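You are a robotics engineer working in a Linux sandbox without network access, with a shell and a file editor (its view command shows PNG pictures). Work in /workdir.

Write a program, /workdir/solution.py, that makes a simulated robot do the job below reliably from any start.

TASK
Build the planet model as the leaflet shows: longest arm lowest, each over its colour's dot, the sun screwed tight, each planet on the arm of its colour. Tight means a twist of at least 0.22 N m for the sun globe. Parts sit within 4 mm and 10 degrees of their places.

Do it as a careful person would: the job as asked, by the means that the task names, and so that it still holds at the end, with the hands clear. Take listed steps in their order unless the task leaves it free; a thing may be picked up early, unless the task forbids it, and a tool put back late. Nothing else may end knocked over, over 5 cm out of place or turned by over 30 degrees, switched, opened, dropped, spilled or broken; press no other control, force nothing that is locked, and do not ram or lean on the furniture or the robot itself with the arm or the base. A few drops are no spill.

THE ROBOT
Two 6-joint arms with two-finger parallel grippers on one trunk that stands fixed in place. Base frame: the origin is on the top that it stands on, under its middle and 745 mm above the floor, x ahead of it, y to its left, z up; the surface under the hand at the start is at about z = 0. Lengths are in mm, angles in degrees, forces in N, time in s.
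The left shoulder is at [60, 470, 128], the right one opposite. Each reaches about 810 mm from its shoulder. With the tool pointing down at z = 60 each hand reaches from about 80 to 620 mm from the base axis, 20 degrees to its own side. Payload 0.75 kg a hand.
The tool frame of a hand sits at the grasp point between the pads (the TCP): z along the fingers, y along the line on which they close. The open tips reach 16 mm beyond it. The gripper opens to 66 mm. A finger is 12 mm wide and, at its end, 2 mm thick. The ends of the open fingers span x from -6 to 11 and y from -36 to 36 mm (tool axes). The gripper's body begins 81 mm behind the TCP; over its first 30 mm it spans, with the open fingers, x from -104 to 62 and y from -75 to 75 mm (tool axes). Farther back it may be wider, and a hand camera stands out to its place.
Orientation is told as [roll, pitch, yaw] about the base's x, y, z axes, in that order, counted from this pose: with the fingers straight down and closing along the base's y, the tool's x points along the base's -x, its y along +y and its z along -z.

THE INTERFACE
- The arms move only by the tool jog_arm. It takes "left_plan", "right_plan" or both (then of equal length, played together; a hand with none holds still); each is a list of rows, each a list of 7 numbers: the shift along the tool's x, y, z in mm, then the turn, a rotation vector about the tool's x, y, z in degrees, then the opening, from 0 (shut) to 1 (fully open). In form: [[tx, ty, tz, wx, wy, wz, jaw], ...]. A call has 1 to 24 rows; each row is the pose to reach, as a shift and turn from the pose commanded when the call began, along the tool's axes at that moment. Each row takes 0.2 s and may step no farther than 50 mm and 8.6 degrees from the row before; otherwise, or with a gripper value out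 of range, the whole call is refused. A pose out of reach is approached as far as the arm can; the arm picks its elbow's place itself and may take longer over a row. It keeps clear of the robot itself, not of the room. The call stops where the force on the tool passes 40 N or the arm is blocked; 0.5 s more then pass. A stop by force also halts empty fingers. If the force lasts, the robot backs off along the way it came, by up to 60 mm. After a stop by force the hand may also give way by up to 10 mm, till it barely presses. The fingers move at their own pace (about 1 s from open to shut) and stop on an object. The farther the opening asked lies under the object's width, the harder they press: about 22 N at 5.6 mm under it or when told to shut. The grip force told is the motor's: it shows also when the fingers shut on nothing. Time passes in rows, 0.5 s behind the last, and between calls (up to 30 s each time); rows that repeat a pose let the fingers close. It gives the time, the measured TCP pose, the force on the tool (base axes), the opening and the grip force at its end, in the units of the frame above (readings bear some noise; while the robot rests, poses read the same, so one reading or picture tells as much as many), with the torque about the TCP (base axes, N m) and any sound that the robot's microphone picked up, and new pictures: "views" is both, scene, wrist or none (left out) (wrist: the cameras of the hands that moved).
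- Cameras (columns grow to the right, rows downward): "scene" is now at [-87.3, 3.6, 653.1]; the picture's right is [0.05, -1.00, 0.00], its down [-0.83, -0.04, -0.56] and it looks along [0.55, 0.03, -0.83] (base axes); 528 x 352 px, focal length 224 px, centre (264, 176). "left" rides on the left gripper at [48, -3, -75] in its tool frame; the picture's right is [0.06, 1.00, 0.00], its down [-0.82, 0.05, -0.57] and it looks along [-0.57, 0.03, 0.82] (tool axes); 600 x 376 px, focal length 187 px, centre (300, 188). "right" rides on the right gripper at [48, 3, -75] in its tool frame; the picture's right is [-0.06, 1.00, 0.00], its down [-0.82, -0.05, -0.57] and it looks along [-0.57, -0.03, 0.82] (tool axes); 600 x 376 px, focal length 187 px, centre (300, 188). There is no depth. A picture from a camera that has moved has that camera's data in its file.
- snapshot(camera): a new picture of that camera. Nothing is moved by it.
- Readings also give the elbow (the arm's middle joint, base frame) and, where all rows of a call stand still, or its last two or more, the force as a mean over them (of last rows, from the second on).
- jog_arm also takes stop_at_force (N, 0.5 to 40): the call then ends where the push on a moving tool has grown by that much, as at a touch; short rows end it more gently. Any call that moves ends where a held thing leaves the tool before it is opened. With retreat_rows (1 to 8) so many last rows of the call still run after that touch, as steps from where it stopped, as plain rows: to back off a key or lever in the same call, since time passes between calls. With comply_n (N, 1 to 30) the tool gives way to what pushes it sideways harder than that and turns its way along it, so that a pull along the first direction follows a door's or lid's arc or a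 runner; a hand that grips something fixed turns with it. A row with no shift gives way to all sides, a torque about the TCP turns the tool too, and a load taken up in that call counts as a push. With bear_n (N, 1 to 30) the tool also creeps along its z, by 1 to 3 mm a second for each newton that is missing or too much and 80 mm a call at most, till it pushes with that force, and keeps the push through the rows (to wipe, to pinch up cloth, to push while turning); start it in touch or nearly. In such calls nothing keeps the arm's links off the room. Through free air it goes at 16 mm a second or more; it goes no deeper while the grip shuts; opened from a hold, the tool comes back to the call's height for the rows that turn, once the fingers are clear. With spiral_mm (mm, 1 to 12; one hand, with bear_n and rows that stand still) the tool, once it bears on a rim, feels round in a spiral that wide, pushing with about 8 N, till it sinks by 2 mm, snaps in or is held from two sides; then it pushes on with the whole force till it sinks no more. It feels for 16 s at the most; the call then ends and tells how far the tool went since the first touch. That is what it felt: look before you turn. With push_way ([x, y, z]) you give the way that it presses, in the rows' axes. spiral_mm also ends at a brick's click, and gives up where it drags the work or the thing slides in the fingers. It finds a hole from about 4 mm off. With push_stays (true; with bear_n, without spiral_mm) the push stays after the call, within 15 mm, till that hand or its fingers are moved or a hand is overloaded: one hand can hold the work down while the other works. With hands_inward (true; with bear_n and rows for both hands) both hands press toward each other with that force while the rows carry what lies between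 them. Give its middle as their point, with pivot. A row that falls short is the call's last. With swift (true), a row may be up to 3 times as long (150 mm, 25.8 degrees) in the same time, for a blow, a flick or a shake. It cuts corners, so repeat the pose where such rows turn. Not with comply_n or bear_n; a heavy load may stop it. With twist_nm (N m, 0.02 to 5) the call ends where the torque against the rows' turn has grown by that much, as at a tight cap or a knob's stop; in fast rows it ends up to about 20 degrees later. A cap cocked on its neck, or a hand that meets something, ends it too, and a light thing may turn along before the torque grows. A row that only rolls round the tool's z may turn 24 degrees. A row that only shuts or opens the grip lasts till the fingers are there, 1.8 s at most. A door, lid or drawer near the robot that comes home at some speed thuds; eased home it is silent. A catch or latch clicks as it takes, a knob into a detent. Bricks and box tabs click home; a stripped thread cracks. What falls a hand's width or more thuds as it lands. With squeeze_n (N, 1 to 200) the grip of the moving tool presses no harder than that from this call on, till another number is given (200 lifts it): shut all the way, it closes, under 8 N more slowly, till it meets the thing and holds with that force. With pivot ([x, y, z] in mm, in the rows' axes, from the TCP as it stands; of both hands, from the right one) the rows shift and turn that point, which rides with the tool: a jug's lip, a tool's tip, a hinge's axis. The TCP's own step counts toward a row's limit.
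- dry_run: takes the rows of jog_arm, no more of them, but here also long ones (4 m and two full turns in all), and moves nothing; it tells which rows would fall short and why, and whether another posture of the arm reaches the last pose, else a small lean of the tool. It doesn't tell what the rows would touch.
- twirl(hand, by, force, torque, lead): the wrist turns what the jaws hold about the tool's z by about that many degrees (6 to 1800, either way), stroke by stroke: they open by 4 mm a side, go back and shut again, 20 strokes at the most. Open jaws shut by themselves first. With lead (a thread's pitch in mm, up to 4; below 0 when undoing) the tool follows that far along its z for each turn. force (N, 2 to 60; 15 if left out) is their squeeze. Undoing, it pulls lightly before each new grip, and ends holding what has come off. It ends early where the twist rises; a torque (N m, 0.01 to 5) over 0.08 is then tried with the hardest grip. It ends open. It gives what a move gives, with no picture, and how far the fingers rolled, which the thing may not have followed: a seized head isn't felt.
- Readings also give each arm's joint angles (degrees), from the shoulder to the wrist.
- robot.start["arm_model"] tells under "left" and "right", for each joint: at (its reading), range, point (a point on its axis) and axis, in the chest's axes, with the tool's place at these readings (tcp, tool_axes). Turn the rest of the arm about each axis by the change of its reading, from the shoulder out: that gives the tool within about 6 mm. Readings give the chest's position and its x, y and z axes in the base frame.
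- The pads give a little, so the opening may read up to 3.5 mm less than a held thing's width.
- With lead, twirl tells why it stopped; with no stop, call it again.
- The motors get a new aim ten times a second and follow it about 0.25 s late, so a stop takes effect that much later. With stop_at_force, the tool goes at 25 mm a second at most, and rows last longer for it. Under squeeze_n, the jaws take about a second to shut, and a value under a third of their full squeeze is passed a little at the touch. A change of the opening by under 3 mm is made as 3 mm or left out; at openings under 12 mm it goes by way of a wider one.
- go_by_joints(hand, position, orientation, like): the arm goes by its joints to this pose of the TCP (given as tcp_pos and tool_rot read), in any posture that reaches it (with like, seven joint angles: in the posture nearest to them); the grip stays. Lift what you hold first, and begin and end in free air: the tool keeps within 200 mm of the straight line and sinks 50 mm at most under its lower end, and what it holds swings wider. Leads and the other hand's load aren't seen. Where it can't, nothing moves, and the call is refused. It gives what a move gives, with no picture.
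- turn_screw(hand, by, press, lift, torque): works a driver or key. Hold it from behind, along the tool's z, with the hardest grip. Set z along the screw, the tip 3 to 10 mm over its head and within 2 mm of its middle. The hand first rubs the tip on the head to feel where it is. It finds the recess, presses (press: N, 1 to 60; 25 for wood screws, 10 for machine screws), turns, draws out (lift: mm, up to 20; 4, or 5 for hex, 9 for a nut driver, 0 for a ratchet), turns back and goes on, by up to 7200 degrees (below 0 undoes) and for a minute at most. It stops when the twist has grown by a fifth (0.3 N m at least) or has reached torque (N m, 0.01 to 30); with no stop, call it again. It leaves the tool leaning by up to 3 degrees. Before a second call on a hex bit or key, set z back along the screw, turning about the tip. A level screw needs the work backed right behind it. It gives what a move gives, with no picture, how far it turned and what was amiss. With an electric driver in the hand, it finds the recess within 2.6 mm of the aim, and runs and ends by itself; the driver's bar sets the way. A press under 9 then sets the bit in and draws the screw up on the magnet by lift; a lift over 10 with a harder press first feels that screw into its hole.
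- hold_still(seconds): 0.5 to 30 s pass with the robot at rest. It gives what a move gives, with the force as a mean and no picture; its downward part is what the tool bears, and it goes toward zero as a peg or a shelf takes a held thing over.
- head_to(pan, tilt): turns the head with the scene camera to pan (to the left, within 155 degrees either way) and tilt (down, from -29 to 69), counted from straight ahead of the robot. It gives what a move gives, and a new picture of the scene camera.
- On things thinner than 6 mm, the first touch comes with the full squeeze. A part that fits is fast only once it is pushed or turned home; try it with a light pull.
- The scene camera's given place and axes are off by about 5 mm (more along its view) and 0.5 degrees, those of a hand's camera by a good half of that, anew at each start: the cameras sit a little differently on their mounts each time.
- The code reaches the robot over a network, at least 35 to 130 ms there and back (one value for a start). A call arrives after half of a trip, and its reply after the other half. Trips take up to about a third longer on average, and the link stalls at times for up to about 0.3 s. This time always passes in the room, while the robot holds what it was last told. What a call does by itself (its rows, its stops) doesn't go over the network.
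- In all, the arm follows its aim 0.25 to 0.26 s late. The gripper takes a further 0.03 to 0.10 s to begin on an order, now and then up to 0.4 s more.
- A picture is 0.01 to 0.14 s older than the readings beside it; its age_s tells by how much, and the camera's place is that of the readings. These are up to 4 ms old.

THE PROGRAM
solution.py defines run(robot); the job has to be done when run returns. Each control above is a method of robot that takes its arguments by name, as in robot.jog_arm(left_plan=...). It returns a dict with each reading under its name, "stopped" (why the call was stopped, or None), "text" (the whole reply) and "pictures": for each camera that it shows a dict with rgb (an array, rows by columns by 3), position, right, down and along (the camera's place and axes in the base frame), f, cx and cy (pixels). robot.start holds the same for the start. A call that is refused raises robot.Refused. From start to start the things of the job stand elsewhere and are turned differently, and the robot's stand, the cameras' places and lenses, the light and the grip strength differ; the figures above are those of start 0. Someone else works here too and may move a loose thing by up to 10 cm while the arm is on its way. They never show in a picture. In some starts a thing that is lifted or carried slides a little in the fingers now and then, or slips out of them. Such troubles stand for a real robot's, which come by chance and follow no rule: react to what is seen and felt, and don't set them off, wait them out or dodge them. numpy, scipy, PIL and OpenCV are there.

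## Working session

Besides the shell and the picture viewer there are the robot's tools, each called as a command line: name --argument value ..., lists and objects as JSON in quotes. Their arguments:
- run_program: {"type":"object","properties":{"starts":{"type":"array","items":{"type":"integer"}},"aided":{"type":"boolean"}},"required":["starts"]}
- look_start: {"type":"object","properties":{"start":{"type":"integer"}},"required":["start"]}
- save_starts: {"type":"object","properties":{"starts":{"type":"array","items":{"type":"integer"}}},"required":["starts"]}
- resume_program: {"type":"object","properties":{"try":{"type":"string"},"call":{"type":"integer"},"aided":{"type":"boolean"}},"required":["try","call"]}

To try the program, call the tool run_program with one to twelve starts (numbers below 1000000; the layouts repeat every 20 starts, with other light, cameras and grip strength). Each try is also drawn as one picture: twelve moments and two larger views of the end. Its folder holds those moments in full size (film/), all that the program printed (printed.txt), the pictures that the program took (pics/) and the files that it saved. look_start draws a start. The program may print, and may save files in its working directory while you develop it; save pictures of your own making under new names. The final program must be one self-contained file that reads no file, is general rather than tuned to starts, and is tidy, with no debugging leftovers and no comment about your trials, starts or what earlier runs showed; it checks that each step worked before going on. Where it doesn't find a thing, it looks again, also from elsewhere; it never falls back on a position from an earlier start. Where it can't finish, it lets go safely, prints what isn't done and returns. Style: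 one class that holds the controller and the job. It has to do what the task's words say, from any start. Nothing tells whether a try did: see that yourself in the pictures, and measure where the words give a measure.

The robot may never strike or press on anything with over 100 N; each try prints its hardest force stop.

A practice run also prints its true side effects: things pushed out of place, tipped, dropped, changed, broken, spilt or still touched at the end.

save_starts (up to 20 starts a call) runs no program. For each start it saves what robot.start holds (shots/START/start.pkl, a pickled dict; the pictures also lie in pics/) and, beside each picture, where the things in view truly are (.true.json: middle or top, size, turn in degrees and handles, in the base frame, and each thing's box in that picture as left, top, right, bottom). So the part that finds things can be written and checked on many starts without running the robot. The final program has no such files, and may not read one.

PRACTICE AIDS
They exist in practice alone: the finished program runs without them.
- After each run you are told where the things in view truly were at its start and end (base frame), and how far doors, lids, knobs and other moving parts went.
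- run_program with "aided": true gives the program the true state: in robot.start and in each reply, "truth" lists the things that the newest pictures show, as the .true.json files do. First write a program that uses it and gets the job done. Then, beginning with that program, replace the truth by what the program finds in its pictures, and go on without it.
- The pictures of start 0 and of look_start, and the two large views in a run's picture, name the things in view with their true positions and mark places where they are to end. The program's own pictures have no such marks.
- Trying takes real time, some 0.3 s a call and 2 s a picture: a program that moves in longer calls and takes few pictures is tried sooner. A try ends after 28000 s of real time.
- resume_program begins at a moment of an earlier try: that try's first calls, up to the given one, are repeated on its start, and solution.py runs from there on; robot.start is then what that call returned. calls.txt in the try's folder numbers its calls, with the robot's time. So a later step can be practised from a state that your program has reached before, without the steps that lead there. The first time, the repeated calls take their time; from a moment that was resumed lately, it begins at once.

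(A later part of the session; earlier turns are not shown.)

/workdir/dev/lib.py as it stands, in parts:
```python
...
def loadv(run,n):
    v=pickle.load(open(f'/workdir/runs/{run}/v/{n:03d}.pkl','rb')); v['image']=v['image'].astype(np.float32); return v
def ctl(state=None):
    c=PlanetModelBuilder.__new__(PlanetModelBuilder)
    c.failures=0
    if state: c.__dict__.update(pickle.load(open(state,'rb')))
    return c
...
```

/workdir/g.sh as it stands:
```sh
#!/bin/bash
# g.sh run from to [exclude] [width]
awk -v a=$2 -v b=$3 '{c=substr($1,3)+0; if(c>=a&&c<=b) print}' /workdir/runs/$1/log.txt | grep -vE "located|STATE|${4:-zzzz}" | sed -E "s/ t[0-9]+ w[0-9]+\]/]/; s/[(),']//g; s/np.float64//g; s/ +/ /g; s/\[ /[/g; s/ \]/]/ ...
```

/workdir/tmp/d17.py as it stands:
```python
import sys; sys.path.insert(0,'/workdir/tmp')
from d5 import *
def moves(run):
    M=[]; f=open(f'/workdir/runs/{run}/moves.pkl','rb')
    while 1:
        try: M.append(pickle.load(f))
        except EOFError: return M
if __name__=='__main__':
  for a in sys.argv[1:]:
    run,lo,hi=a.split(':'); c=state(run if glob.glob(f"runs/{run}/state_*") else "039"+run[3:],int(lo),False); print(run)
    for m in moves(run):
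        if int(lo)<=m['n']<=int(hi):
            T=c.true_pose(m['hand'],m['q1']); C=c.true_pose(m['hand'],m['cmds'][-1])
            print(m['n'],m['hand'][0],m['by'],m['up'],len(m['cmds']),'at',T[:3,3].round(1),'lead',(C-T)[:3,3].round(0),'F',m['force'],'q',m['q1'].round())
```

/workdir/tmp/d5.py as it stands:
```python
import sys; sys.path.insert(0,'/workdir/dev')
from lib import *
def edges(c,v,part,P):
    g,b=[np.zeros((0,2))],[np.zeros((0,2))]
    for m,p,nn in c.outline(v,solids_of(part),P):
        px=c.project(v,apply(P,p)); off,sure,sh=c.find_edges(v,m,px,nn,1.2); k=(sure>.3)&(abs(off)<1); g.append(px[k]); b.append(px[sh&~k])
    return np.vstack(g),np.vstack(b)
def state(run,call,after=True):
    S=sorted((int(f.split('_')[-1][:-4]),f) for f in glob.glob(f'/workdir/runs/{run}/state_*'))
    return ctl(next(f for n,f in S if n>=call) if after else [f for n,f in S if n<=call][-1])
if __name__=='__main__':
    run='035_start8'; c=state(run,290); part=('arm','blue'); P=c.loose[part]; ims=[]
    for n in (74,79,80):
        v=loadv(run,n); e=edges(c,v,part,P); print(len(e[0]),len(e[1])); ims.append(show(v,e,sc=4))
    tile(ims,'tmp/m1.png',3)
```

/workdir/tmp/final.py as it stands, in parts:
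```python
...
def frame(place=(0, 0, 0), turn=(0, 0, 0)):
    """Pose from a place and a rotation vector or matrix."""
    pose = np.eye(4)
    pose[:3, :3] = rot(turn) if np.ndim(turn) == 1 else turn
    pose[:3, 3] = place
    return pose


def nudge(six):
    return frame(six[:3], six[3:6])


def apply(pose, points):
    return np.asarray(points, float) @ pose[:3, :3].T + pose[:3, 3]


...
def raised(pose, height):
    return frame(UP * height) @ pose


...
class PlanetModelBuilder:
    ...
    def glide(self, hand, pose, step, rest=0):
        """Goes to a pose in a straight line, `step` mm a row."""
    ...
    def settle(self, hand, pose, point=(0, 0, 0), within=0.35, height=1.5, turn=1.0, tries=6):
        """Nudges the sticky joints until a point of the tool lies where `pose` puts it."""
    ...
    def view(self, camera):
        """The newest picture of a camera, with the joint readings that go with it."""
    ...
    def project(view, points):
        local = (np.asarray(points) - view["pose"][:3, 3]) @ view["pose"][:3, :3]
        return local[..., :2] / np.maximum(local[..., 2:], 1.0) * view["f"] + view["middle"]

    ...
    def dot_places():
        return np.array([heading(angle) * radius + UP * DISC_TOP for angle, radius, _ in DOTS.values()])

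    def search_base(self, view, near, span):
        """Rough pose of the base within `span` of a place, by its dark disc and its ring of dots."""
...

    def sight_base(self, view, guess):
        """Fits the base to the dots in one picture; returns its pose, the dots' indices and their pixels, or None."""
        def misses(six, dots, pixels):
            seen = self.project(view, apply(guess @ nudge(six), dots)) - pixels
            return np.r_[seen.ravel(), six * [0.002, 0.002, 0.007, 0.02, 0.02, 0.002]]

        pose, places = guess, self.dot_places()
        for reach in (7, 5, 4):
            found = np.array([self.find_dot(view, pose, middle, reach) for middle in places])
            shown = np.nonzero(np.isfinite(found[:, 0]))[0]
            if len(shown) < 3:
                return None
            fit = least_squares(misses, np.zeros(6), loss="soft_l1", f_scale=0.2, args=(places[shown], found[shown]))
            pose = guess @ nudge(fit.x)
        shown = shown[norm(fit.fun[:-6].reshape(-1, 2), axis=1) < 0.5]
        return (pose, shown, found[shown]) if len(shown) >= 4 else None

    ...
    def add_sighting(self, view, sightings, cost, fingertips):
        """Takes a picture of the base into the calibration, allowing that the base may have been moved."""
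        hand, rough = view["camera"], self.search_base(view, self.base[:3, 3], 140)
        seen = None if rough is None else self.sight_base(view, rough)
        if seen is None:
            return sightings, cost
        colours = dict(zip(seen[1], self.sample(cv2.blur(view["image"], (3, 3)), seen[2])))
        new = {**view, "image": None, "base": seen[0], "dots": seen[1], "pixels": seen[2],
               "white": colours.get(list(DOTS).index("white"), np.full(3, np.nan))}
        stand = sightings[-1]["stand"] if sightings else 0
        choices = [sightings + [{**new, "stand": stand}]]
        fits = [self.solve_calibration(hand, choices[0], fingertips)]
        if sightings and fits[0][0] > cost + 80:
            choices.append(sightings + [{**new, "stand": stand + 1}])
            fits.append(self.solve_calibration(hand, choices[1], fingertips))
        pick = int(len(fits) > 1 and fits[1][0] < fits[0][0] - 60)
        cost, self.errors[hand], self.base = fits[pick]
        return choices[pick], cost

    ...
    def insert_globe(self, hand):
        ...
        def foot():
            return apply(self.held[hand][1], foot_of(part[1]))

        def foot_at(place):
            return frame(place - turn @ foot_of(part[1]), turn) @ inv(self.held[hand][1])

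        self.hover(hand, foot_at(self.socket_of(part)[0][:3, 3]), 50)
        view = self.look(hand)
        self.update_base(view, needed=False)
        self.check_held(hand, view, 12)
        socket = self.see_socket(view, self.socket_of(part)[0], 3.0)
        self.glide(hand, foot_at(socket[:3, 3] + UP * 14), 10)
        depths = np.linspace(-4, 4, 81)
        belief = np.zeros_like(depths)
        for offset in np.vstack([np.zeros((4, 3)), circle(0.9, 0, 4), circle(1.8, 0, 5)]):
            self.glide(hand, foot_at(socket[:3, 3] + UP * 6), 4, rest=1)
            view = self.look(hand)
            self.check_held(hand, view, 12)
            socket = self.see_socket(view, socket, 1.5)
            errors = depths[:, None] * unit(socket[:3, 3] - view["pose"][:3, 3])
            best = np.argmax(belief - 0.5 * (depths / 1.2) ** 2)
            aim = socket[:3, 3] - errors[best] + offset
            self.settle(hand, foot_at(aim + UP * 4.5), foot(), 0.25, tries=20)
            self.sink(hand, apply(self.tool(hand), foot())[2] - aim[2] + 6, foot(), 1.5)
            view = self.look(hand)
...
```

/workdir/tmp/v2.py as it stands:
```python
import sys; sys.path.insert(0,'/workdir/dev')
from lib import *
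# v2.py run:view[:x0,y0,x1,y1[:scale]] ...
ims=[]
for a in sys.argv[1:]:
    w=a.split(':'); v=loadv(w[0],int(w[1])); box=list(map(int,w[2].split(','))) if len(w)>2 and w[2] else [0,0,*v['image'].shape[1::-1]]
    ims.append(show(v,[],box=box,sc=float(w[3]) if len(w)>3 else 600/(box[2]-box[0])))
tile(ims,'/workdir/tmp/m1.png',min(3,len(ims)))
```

View /workdir/tmp/m1.png

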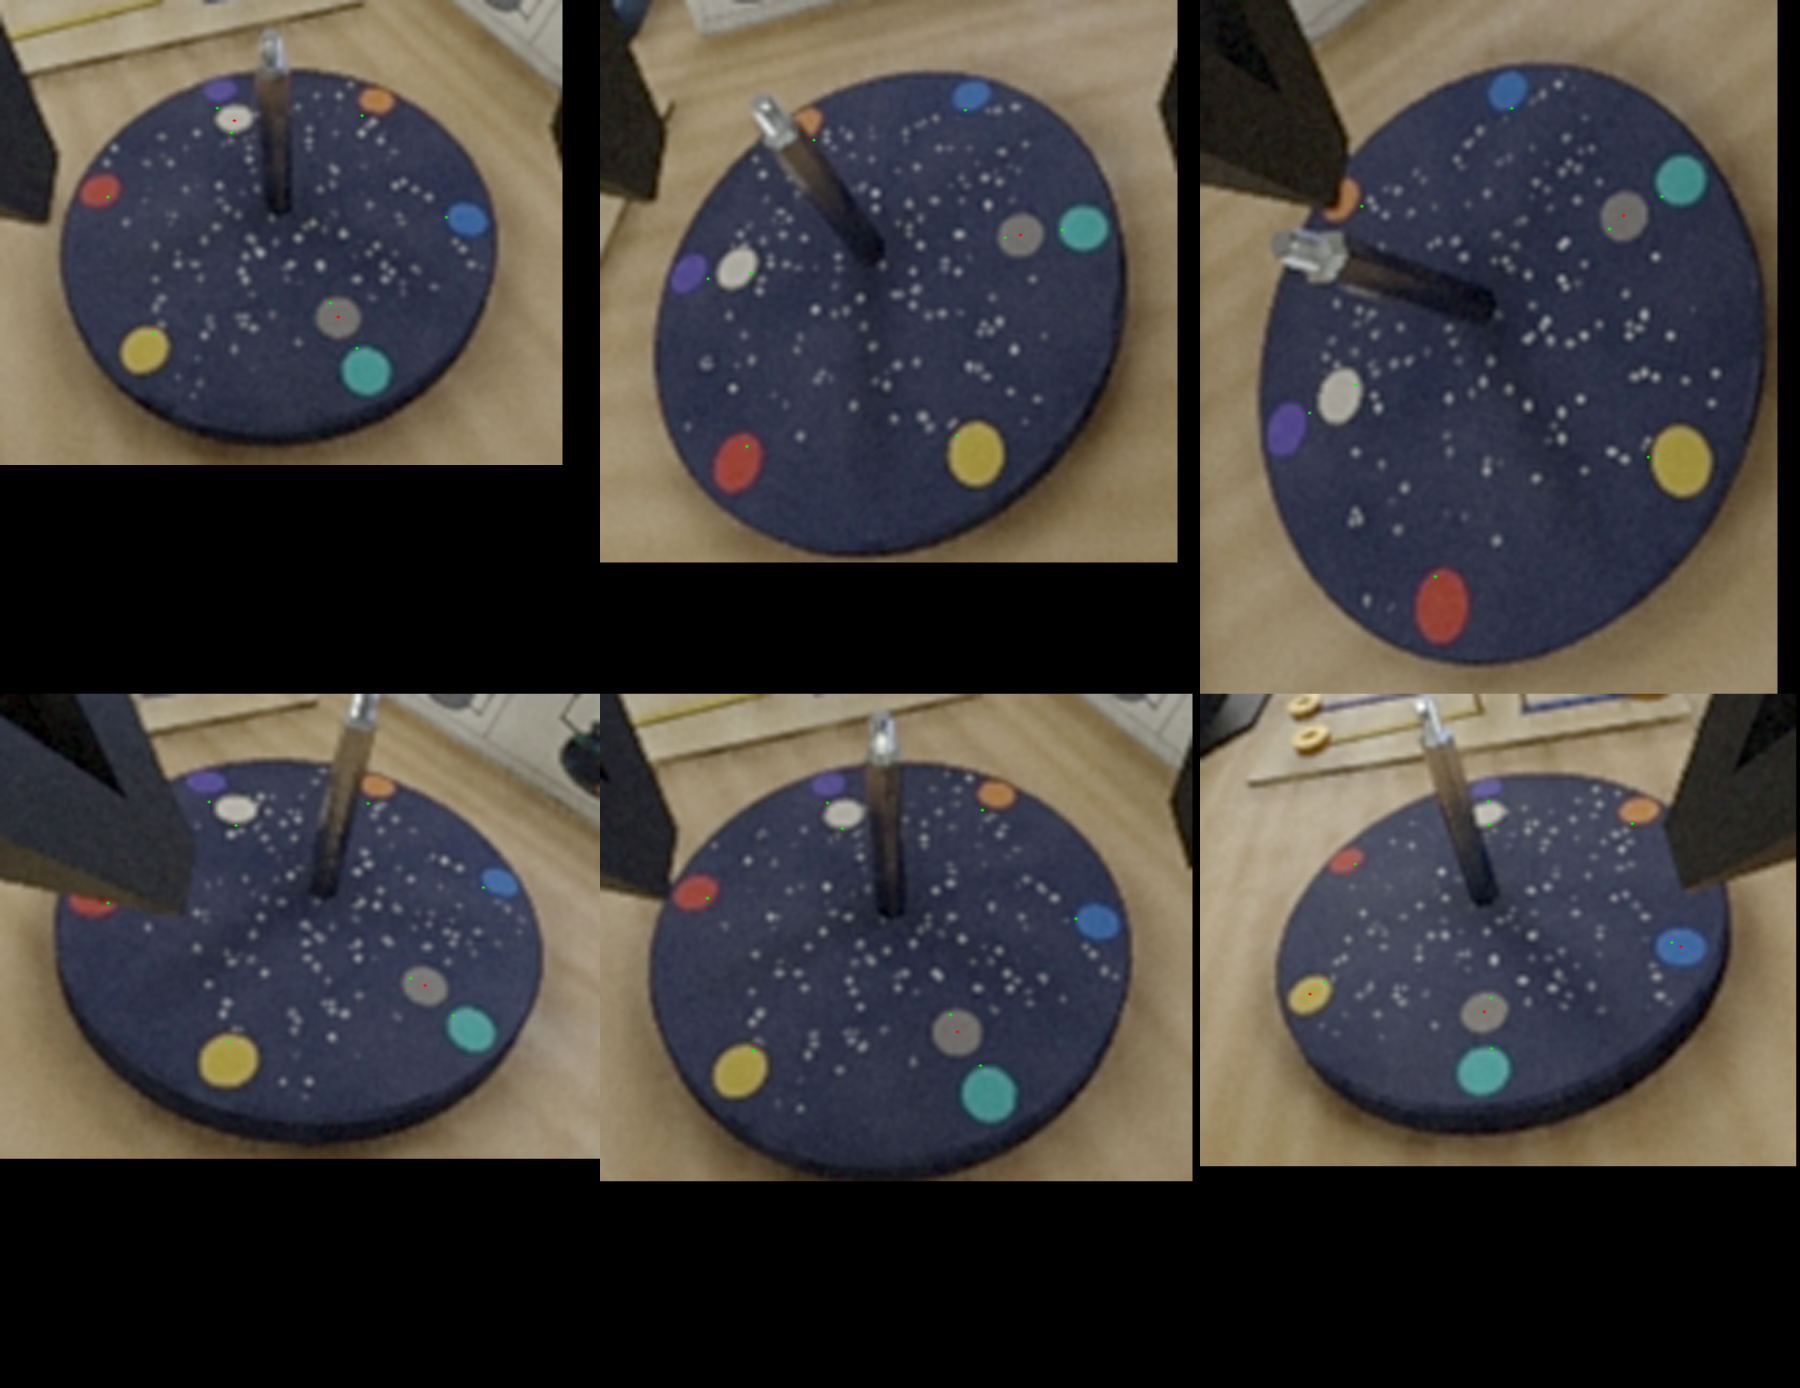

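```bash
cd /workdir; cat > tmp/p1.py <<'E'
import sys; sys.path.insert(0,'/workdir/tmp'); from ed import *
sub('20', '''    def sight_base(self, view, guess):
        """Fits the base to the dots in one picture; returns its pose, the dots' indices and their pixels, or None."""
        def misses(six, dots, pixels):
            seen = self.project(view, apply(guess @ nudge(six), dots)) - pixels
            return np.r_[seen.ravel(), six * [0.002, 0.002, 0.007, 0.02, 0.02, 0.002]]

        pose, places = guess, self.dot_places()
''', '''    def sight_base(self, view):
        """Fits the base to the dots in one picture; returns its pose, the dots' indices and their pixels, or None."""
        def misses(six, dots, pixels):
            seen = self.project(view, apply(guess @ nudge(six), dots)) - pixels
            return np.r_[seen.ravel(), six * [0.002, 0.002, 0.007, 0.02, 0.02, 0.002]]

        guess = self.search_base(view, self.base[:3, 3], 140)
        if guess is None:
            return None
        pose, places = guess, self.dot_places()
''')
sub('20', '''        """Takes a picture of the base into the calibration, allowing that the base may have been moved."""
        hand, rough = view["camera"], self.search_base(view, self.base[:3, 3], 140)
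        seen = None if rough is None else self.sight_base(view, rough)
        if seen is None:
''', '''        """Takes a picture of the base into the calibration, allowing that the base may have been moved.

        While the arm's errors are unknown the base may seem nearer or farther, so several heights are tried.
        """
        hand, seen = view["camera"], None
        for height in (0, -14, 14, -28, 28, -42, 42):
            found = self.sight_base({**view, "pose": raised(view["pose"], height)})
            seen = max(seen, found, key=lambda each: len(each[1]) if each else 0)
            if seen and len(seen[1]) > 5:
                break
        if seen is None:
''')
E
python tmp/p1.py; cat > tmp/e1.py <<'E'
import sys,time; sys.path.insert(0,'/workdir/dev')
from lib import *
c=ctl(); c.base=frame([360,155,0])
for n in range(22,30):
    v=loadv('044_start31',n); t=time.time(); out=[]
    for h in (0,-14,14,-28,28,-42,42):
        s=c.sight_base({**v,'pose':raised(v['pose'],h)})
        out.append(None if s is None else (len(s[1]),s[0][:3,3].round().tolist()))
    print(n,out,round(time.time()-t,1))
E
python tmp/e1.py; grep -c "no sighting" runs/04[0-4]*/log.txt
```

```text
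22 [None, (8, [358.0, 182.0, 9.0]), None, (8, [358.0, 182.0, -5.0]), None, (8, [358.0, 182.0, -19.0]), None] 0.5
23 [None, (7, [351.0, 183.0, 7.0]), None, (7, [351.0, 183.0, -7.0]), None, (7, [351.0, 183.0, -21.0]), None] 0.5
24 [None, (8, [355.0, 181.0, 7.0]), None, (8, [355.0, 181.0, -7.0]), None, (8, [355.0, 181.0, -21.0]), None] 0.4
25 [None, (6, [341.0, 186.0, 5.0]), None, (6, [341.0, 186.0, -9.0]), None, None, None] 0.4
26 [None, (8, [357.0, 180.0, 7.0]), None, (8, [357.0, 180.0, -7.0]), None, (8, [357.0, 180.0, -21.0]), None] 0.4
27 [(6, [371.0, 174.0, 15.0]), (6, [371.0, 174.0, 1.0]), None, (6, [371.0, 174.0, -13.0]), None, None, None] 0.5
28 [(6, [357.0, 174.0, 3.0]), (6, [357.0, 174.0, -11.0]), (6, [357.0, 174.0, 17.0]), None, None, None, None] 0.5
29 [(8, [356.0, 171.0, 0.0]), (8, [356.0, 171.0, -14.0]), (8, [356.0, 171.0, 14.0]), None, None, None, None] 0.4
runs/040_start27/log.txt:0
runs/041_start27/log.txt:0
runs/042_start25/log.txt:0
runs/044_start31/log.txt:5
runs/044_start32/log.txt:0
runs/044_start34/log.txt:0
runs/044_start37/log.txt:0
runs/044_start38/log.txt:0
runs/044_start39/log.txt:0
runs/044_start42/log.txt:0
runs/044_start45/log.txt:0
runs/044_start47/log.txt:0
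runs/044_start48/log.txt:0
runs/044_start49/log.txt:0
runs/044_start56/log.txt:0
```

```bash
cd /workdir; ./g.sh 044_start39 755 800 "zzz" 150; echo; ./g.sh 044_start38 775 802 "zzz" 150
```

```text
[c756 v162] peg orange [0.6 0.11 0.79] 1.4 13.86 1.33
[c758 v163] pick globe orange [467.85 -89.93 33.36] [467.19 -91.35 33.7] [467.99 -89.78 32.86] 0.66 0.0
[c764 v163] at grip [0.2 0.65 -0.25]
[c765 v163] gripped globe orange 37.8 39.0 33.1
[c768 v164] foot False 0.6
[c768 v164] held globe orange [3.51 -0.12 5.3] [-0.49 -0. -0.87] -116.99 0.72 37.8 0
[c770 v165] base 0.0 [257.33 19.27 0.] 149.23 0.0
[c770 v165] foot False 0.6
[c770 v165] held globe orange [3.55 -0.2 5.32] [-0.49 -0.01 -0.87] -116.9 0.71 37.8 0
[c770 v165] socket 0.82 [0.62 0.74 0.03]
[c773 v166] foot True 0.31
[c773 v166] held globe orange [3.59 -0.16 5.35] [-0.84 -0.07 -0.53] -104.92 0.71 37.8 0
[c773 v166] TROUBLE the orange globe has moved in the fingers
[c775 v167] foot True 0.56
[c775 v167] held globe orange [3.54 -0.21 5.32] [-0.49 0. -0.87] -117.17 0.71 37.8 0
[c779 v168] base 0.0 [257.33 19.27 0.] 149.23 0.0
[c779 v168] foot False 0.6
[c779 v168] held globe orange [3.52 -0.21 5.31] [-0.49 -0.01 -0.87] -116.87 0.67 37.8 0
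[c779 v168] socket 0.82 [0.66 0.65 0.03]
[c782 v169] foot True 0.36
[c782 v169] held globe orange [3.58 -0.18 5.34] [-0.89 -0.08 -0.46] -102.25 0.73 37.8 0
[c782 v169] TROUBLE the orange globe has moved in the fingers
[c784 v170] foot True 0.6
[c784 v170] held globe orange [3.54 -0.23 5.32] [-0.48 -0.01 -0.88] -116.99 0.69 37.8 0
[c788 v171] base 0.0 [257.33 19.27 0.] 149.23 0.0
[c788 v171] foot False 0.6
[c788 v171] held globe orange [3.56 -0.18 5.34] [-0.48 -0.01 -0.88] -116.84 0.73 37.8 0
[c788 v171] socket 0.84 [0.67 0.53 0.03]
[c791 v172] foot False 0.6
[c791 v172] held globe orange [3.58 -0.18 5.35] [-0.48 -0. -0.88] -116.73 0.75 37.8 0
[c791 v172] socket 0.78 [-0.13 0.3 -0.03]

[c775 v166] foot False 0.58
[c775 v166] held globe orange [2.97 0.1 7.4] [-0.48 0. -0.88] -163.02 0.48 38.0 0
[c777 v167] base 0.0 [261. -8.02 0.] 147.98 0.0
[c777 v167] foot False 0.58
[c777 v167] held globe orange [2.8 0.17 7.31] [-0.49 0. -0.87] -163.02 0.59 38.0 0
[c777 v167] socket 0.8 [0.55 1.92 0.03]
[c780 v168] foot False 0.5
[c780 v168] held globe orange [2.77 0.04 7.28] [-0.48 -0. -0.87] -163.22 0.67 38.0 0
[c780 v168] socket 0.77 [0.12 -0.19 0.02]
[c792 v169] socket 0.79 [0.63 0.14 0.19]
[c792 v169] try 0.0 0 0.23 0.29 -4.57 -4.62
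[c792 v169] rest 7.85 [-2.1 -6.8 0.0]
[c793 v169] rest 2.86 [-4.1 -13.2 1.4]
[c794 v169] rest 2.86 [-2.6 -3.6 6.2]
[c795 v169] rest 2.86 [-1.5 -1.7 6.5]
[c798 v170] mounted globe orange [-1.01 -1.39 3.31] 0.73
[c798 v170] TROUBLE the orange globe isnt seated
```

```bash
cd /workdir; python tmp/v2.py 044_start39:165:230,60,370,200 044_start39:166:230,60,370,200 044_start39:169:230,60,370,200 044_start39:172:230,60,370,200; ./g.sh 044_start42 885 900 "zzz" 150
```

```text
[c890 v180] socket 0.6 [-0.13 -0.2 -0.03]
[c890 v180] try 1.9 0 -0.02 -0.79 1.75 4.81
[c893 v181] foot True 0.37
[c893 v181] held globe orange [6.15 -0. 11.89] [-0.91 -0.1 -0.39] -125.39 0.68 36.4 0
[c893 v181] TROUBLE the orange globe has moved in the fingers
[c895 v182] foot True 0.47
[c895 v182] held globe orange [6.14 -0. 11.88] [-0.45 -0.01 -0.89] -148.43 0.68 36.4 0
[c899 v183] base 0.0 [258.71 -16.87 0.] 144.58 0.0
[c899 v183] foot False 0.47
[c899 v183] held globe orange [6.14 -0.01 11.88] [-0.45 -0.01 -0.89] -148.12 0.76 36.4 0
[c899 v183] socket 0.84 [0.78 1.29 0.03]
```

View /workdir/tmp/m1.png

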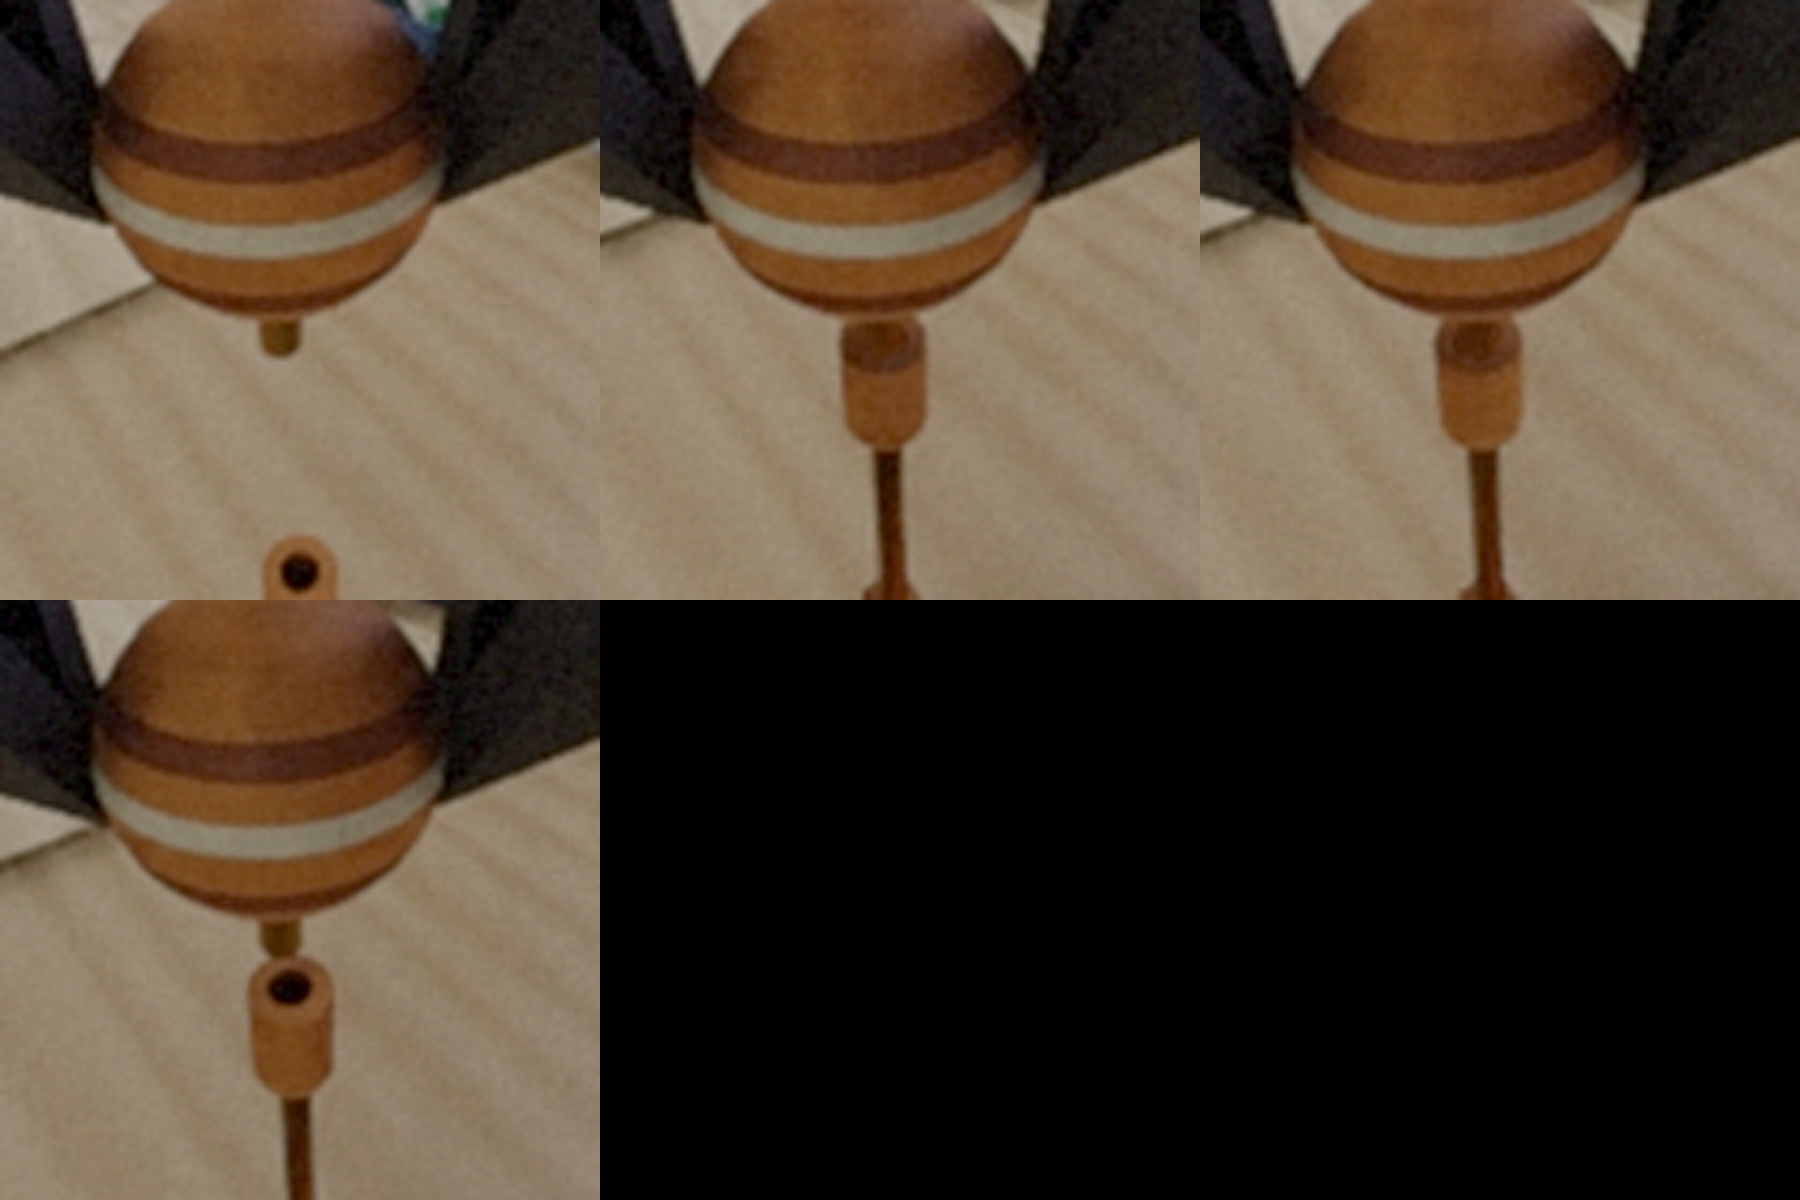

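```bash
cd /workdir; cat > tmp/e2.py <<'E'
import re,glob,numpy as np
rows=[]
for f in sorted(glob.glob('/workdir/runs/0[34]*/log.txt')):
    last={}; foot=None
    for l in open(f):
        l2=re.sub(r"[(),'\[\]]|np.float64",' ',l).split()
        if 'foot' in l2[:6]:
            i=l2.index('foot'); 
            try: foot=(l2[i+1],float(l2[i+2]))
            except: foot=None
        elif 'held' in l2[:6] and 'globe' in l2:
            i=l2.index('globe'); col=l2[i+1]; p=np.array(l2[i+2:i+5],float); a=np.array(l2[i+5:i+8],float)
            if foot and col in last and (foot[0]=='True'):
                ang=np.degrees(np.arccos(np.clip(a@last[col][1]/np.linalg.norm(a)/np.linalg.norm(last[col][1]),-1,1)))
                rows.append((f.split('/')[3],l2[0],l2[3],col,foot[1],round(ang),round(np.linalg.norm(p-last[col][0]),1),l2[-1]))
            last[col]=(p,a); foot=None
        elif 'gripped' in l2: last={}
for r in rows: print(*r)
E
python tmp/e2.py | tail -70; python tmp/d17.py 044_start39:768:775 | cut -c1-170
```

```text
035_start9 c1211 w3920 yellow 0.3 0 0.0 1
035_start9 c1230 w3957 yellow 0.3 0 0.0 2
035_start9 c1238 w3974 yellow 0.3 0 0.0 1
035_start9 c1263 w4014 yellow 0.3 0 0.0 0
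036_start0 c392 w1411 sun 0.35 0 0.1 0
036_start0 c542 w2099 grey 0.49 10 0.2 0
036_start11 c764 w2782 orange 0.3 0 0.0 1
036_start13 c763 w2559 white 0.41 1 0.1 0
036_start14 c508 w1689 sun 0.35 1 0.1 0
036_start14 c773 w2709 orange 0.3 0 0.0 2
036_start22 c503 w1799 sun 0.39 1 0.1 0
036_start22 c627 w2428 grey 0.65 12 0.1 0
036_start22 c836 w2980 orange 0.38 29 0.1 0
036_start22 c839 w2988 orange 0.62 28 0.0 0
036_start22 c968 w3249 teal 0.3 0 0.0 2
036_start36 c874 w2824 yellow 0.48 13 0.0 0
036_start5 c541 w1786 sun 0.38 0 0.0 0
036_start5 c894 w3008 yellow 0.42 3 0.1 0
039_start20 c442 w1434 sun 0.38 0 0.0 0
039_start21 c710 w2512 yellow 0.5 1 0.1 0
039_start25 c904 w3013 orange 0.3 0 0.0 1
039_start25 c942 w3127 yellow 0.38 4 0.1 0
039_start26 c407 w1367 sun 0.3 0 0.0 2
039_start26 c428 w1425 sun 0.54 7 0.5 0
039_start26 c613 w2197 white 0.62 14 0.1 0
039_start26 c764 w2632 yellow 0.41 1 0.0 0
039_start27 c526 w1711 sun 0.37 1 0.0 0
039_start27 c822 w2722 red 0.3 0 0.0 2
039_start27 c849 w2800 red 0.4 3 0.3 0
039_start28 c431 w1445 sun 0.31 0 0.1 0
039_start29 c475 w1570 sun 0.31 1 0.0 0
039_start29 c620 w2325 white 0.41 20 0.1 0
039_start29 c621 w2326 white 0.41 1 0.1 0
039_start29 c628 w2341 white 0.38 1 0.1 0
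039_start29 c637 w2368 white 0.36 1 0.1 0
039_start29 c642 w2388 white 0.36 5 1.1 0
039_start29 c696 w2548 blue 0.3 0 0.0 1
039_start29 c787 w2792 orange 0.4 1 0.0 0
039_start29 c812 w2846 orange 0.38 2 0.0 0
039_start33 c638 w2149 sun 0.41 0 0.0 0
039_start33 c909 w3222 orange 0.43 31 0.1 0
039_start33 c912 w3233 orange 0.58 32 0.0 0
039_start35 c636 w2281 blue 0.4 3 0.1 0
044_start32 c774 w1517 orange 0.35 1 0.1 0
044_start32 c818 w1589 yellow 0.39 2 0.0 0
044_start32 c830 w1609 yellow 0.42 3 0.1 0
044_start34 c475 w877 sun 0.35 1 0.1 0
044_start34 c776 w1509 orange 0.3 0 0.0 2
044_start37 c727 w1498 yellow 0.51 7 0.0 0
044_start38 c486 w869 sun 0.35 1 0.1 0
044_start38 c595 w1214 grey 0.3 0 0.0 1
044_start39 c773 w1490 orange 0.31 29 0.1 0
044_start39 c775 w1493 orange 0.56 29 0.1 0
044_start39 c782 w1503 orange 0.36 33 0.1 0
044_start39 c784 w1506 orange 0.6 34 0.1 0
044_start42 c469 w903 sun 0.31 1 0.0 0
044_start42 c893 w1800 orange 0.37 38 4.3 0
044_start42 c895 w1803 orange 0.47 40 0.0 0
044_start42 c902 w1814 orange 0.37 0 0.0 0
044_start42 c911 w1830 orange 0.39 0 0.0 0
044_start42 c1053 w1983 teal 0.3 0 0.0 2
044_start45 c554 w930 sun 0.42 0 0.0 0
044_start47 c411 w804 sun 0.33 0 0.1 0
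044_start47 c575 w1247 grey 0.3 0 0.0 1
044_start47 c578 w1252 grey 0.3 0 0.0 2
044_start47 c580 w1255 grey 0.3 0 0.0 3
044_start47 c585 w1269 grey 0.67 3 0.2 0
044_start47 c628 w1346 grey 0.3 0 0.0 1
044_start47 c843 w1562 red 0.3 0 0.0 2
044_start48 c414 w812 sun 0.31 0 0.0 0
044_start39
769 r travel hover 16 at [257.7 129.2 196.5] lead [-0.  0. 12.] F [-5.3, -18.8, -7.3] q [75. 41. 38. -9. 72. 18.]
771 r glide insert_globe 8 at [258.6 126.2 164.5] lead [ 0. -1. 33.] F [5.6, 20.9, 3.1] q [75. 39. 48. -9. 64. 19.]
772 r glide insert_globe 6 at [257.3 126.8 151.2] lead [-1.  2.  7.] F [-1.9, -10.6, 0.1] q [75. 39. 50. -9. 63. 19.]
774 r glide recover 7 at [256.6 127.2 178.1] lead [-1.  1. 11.] F [-5.3, -18.5, -5.5] q [75. 40. 43. -9. 69. 18.]
```

```bash
cd /workdir; cat > tmp/p1.py <<'E'
import sys; sys.path.insert(0,'/workdir/tmp'); from ed import *
sub('70', '''        self.glide(hand, foot_at(socket[:3, 3] + UP * 14), 10)
''', '''        self.glide(hand, foot_at(socket[:3, 3] + UP * 16), 10)
''')
sub('70', '''            self.glide(hand, foot_at(socket[:3, 3] + UP * 6), 4, rest=1)
''', '''            self.glide(hand, foot_at(socket[:3, 3] + UP * 8), 4, rest=1)
            self.settle(hand, foot_at(socket[:3, 3] + UP * 8), foot(), 4.0, 2.0, 3.0, 2)
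''')
E
python tmp/p1.py; ./g.sh 044_start47 508 660 "peg|foot" 150
```

```text
[c513 v118] pick globe grey [344.49 -226.41 20.28] [344.71 -226.81 20.57] [344.71 -226.55 20.3] 0.76 0.0
[c521 v118] at grip [-0.01 -0.54 0.4]
[c522 v118] gripped globe grey 0.0 15.9 24.2
[c522 v118] TROUBLE the fingers missed the grey globe
[c535 v123] pick globe grey [404.59 -166.14 8.19] [404.37 -166.55 9.32] [404.5 -166.42 8.74] 0.73 72.59
[c544 v123] at grip [-0.55 -0.3 0.19]
[c545 v123] gripped globe grey 14.0 15.9 33.3
[c548 v124] held globe grey [1.68 -0.15 11.74] [-0.66 0.28 -0.69] 39.77 0.71 14.0 0
[c550 v125] held globe grey [1.66 -0.12 11.74] [-0.65 0.29 -0.7] 38.49 0.53 14.0 0
[c553 v125] put down globe grey [138.57 -191.51 8.45] 64.34
[c561 v128] pick globe grey [138.47 -191.7 7.01] [138.44 -191.54 7.04] [138.44 -191.59 6.99] 0.69 58.74
[c569 v128] at grip [0.47 -0.06 0.27]
[c570 v128] gripped globe grey 14.4 15.9 32.8
[c573 v129] held globe grey [1.99 0.12 12.02] [-0.79 0.08 -0.61] -76.28 0.41 14.4 0
[c575 v130] base 0.73 [271.52 -20.88 -0.86] 145.61 0.11
[c575 v130] held globe grey [1.99 0.12 12.02] [-0.79 0.08 -0.61] -76.28 0.31 14.4 1
[c575 v130] socket 0.63 [-0.62 -0.75 -0.01]
[c578 v131] held globe grey [1.99 0.12 12.02] [-0.79 0.08 -0.61] -76.28 0.36 14.4 2
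[c578 v131] TROUBLE the grey globe has moved in the fingers
[c580 v132] held globe grey [1.99 0.12 12.02] [-0.79 0.08 -0.61] -76.28 0.41 14.4 3
[c585 v133] held globe grey [2.08 -0.07 12.07] [-0.82 0.05 -0.57] -77.64 0.47 14.4 0
[c588 v133] put down globe grey [186.65 -192.38 17.92] 20.19
[c598 v136] pick globe grey [164.76 -207.99 6.88] [165.44 -208.83 6.63] [165.17 -208.38 6.41] 0.73 72.53
[c602 v136] TROUBLE the right hand was stopped: out of reach
[c612 v139] pick globe grey [164.82 -208.25 6.97] [165.09 -208.62 6.71] [165.04 -208.47 7.17] 0.7 76.82
[c621 v139] at grip [-1.15 -0.93 0.2]
[c622 v139] gripped globe grey 14.0 15.9 33.4
[c625 v140] held globe grey [1.81 -0.02 11.54] [-0.69 -0.19 -0.7] 95.32 0.39 14.0 0
[c628 v141] base 0.81 [272.85 -20.36 -0.57] 146.07 0.1
[c628 v141] held globe grey [1.81 -0.02 11.54] [-0.69 -0.19 -0.7] 95.32 0.33 14.0 1
[c628 v141] socket 0.68 [0.21 0.43 -0.03]
[c631 v142] held globe grey [1.64 -0.43 11.44] [-0.69 -0.21 -0.69] 95.98 0.32 14.0 0
[c631 v142] socket 0.53 [-0.26 -0.4 -0.05]
[c649 v143] socket 0.51 [1.29 0.73 0.5]
[c649 v143] try 0.0 0 0.45 0.39 -5.06 -6.29
[c649 v143] rest 7.09 [-0.1 -1.6 3.1]
[c650 v143] rest 3.44 [-2.1 -5.7 9.3]
[c651 v143] rest 3.35 [-2.3 -4.6 8.0]
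[c652 v143] rest 3.35 [-3.0 -5.2 8.0]
[c655 v144] mounted globe grey [-0.01 0.33 1.46] 0.7
[c660 v147] pick globe white [266.85 -331.02 31.78] [267.09 -331.22 31.66] [266.89 -331.13 31.74] 0.59 0.0
```

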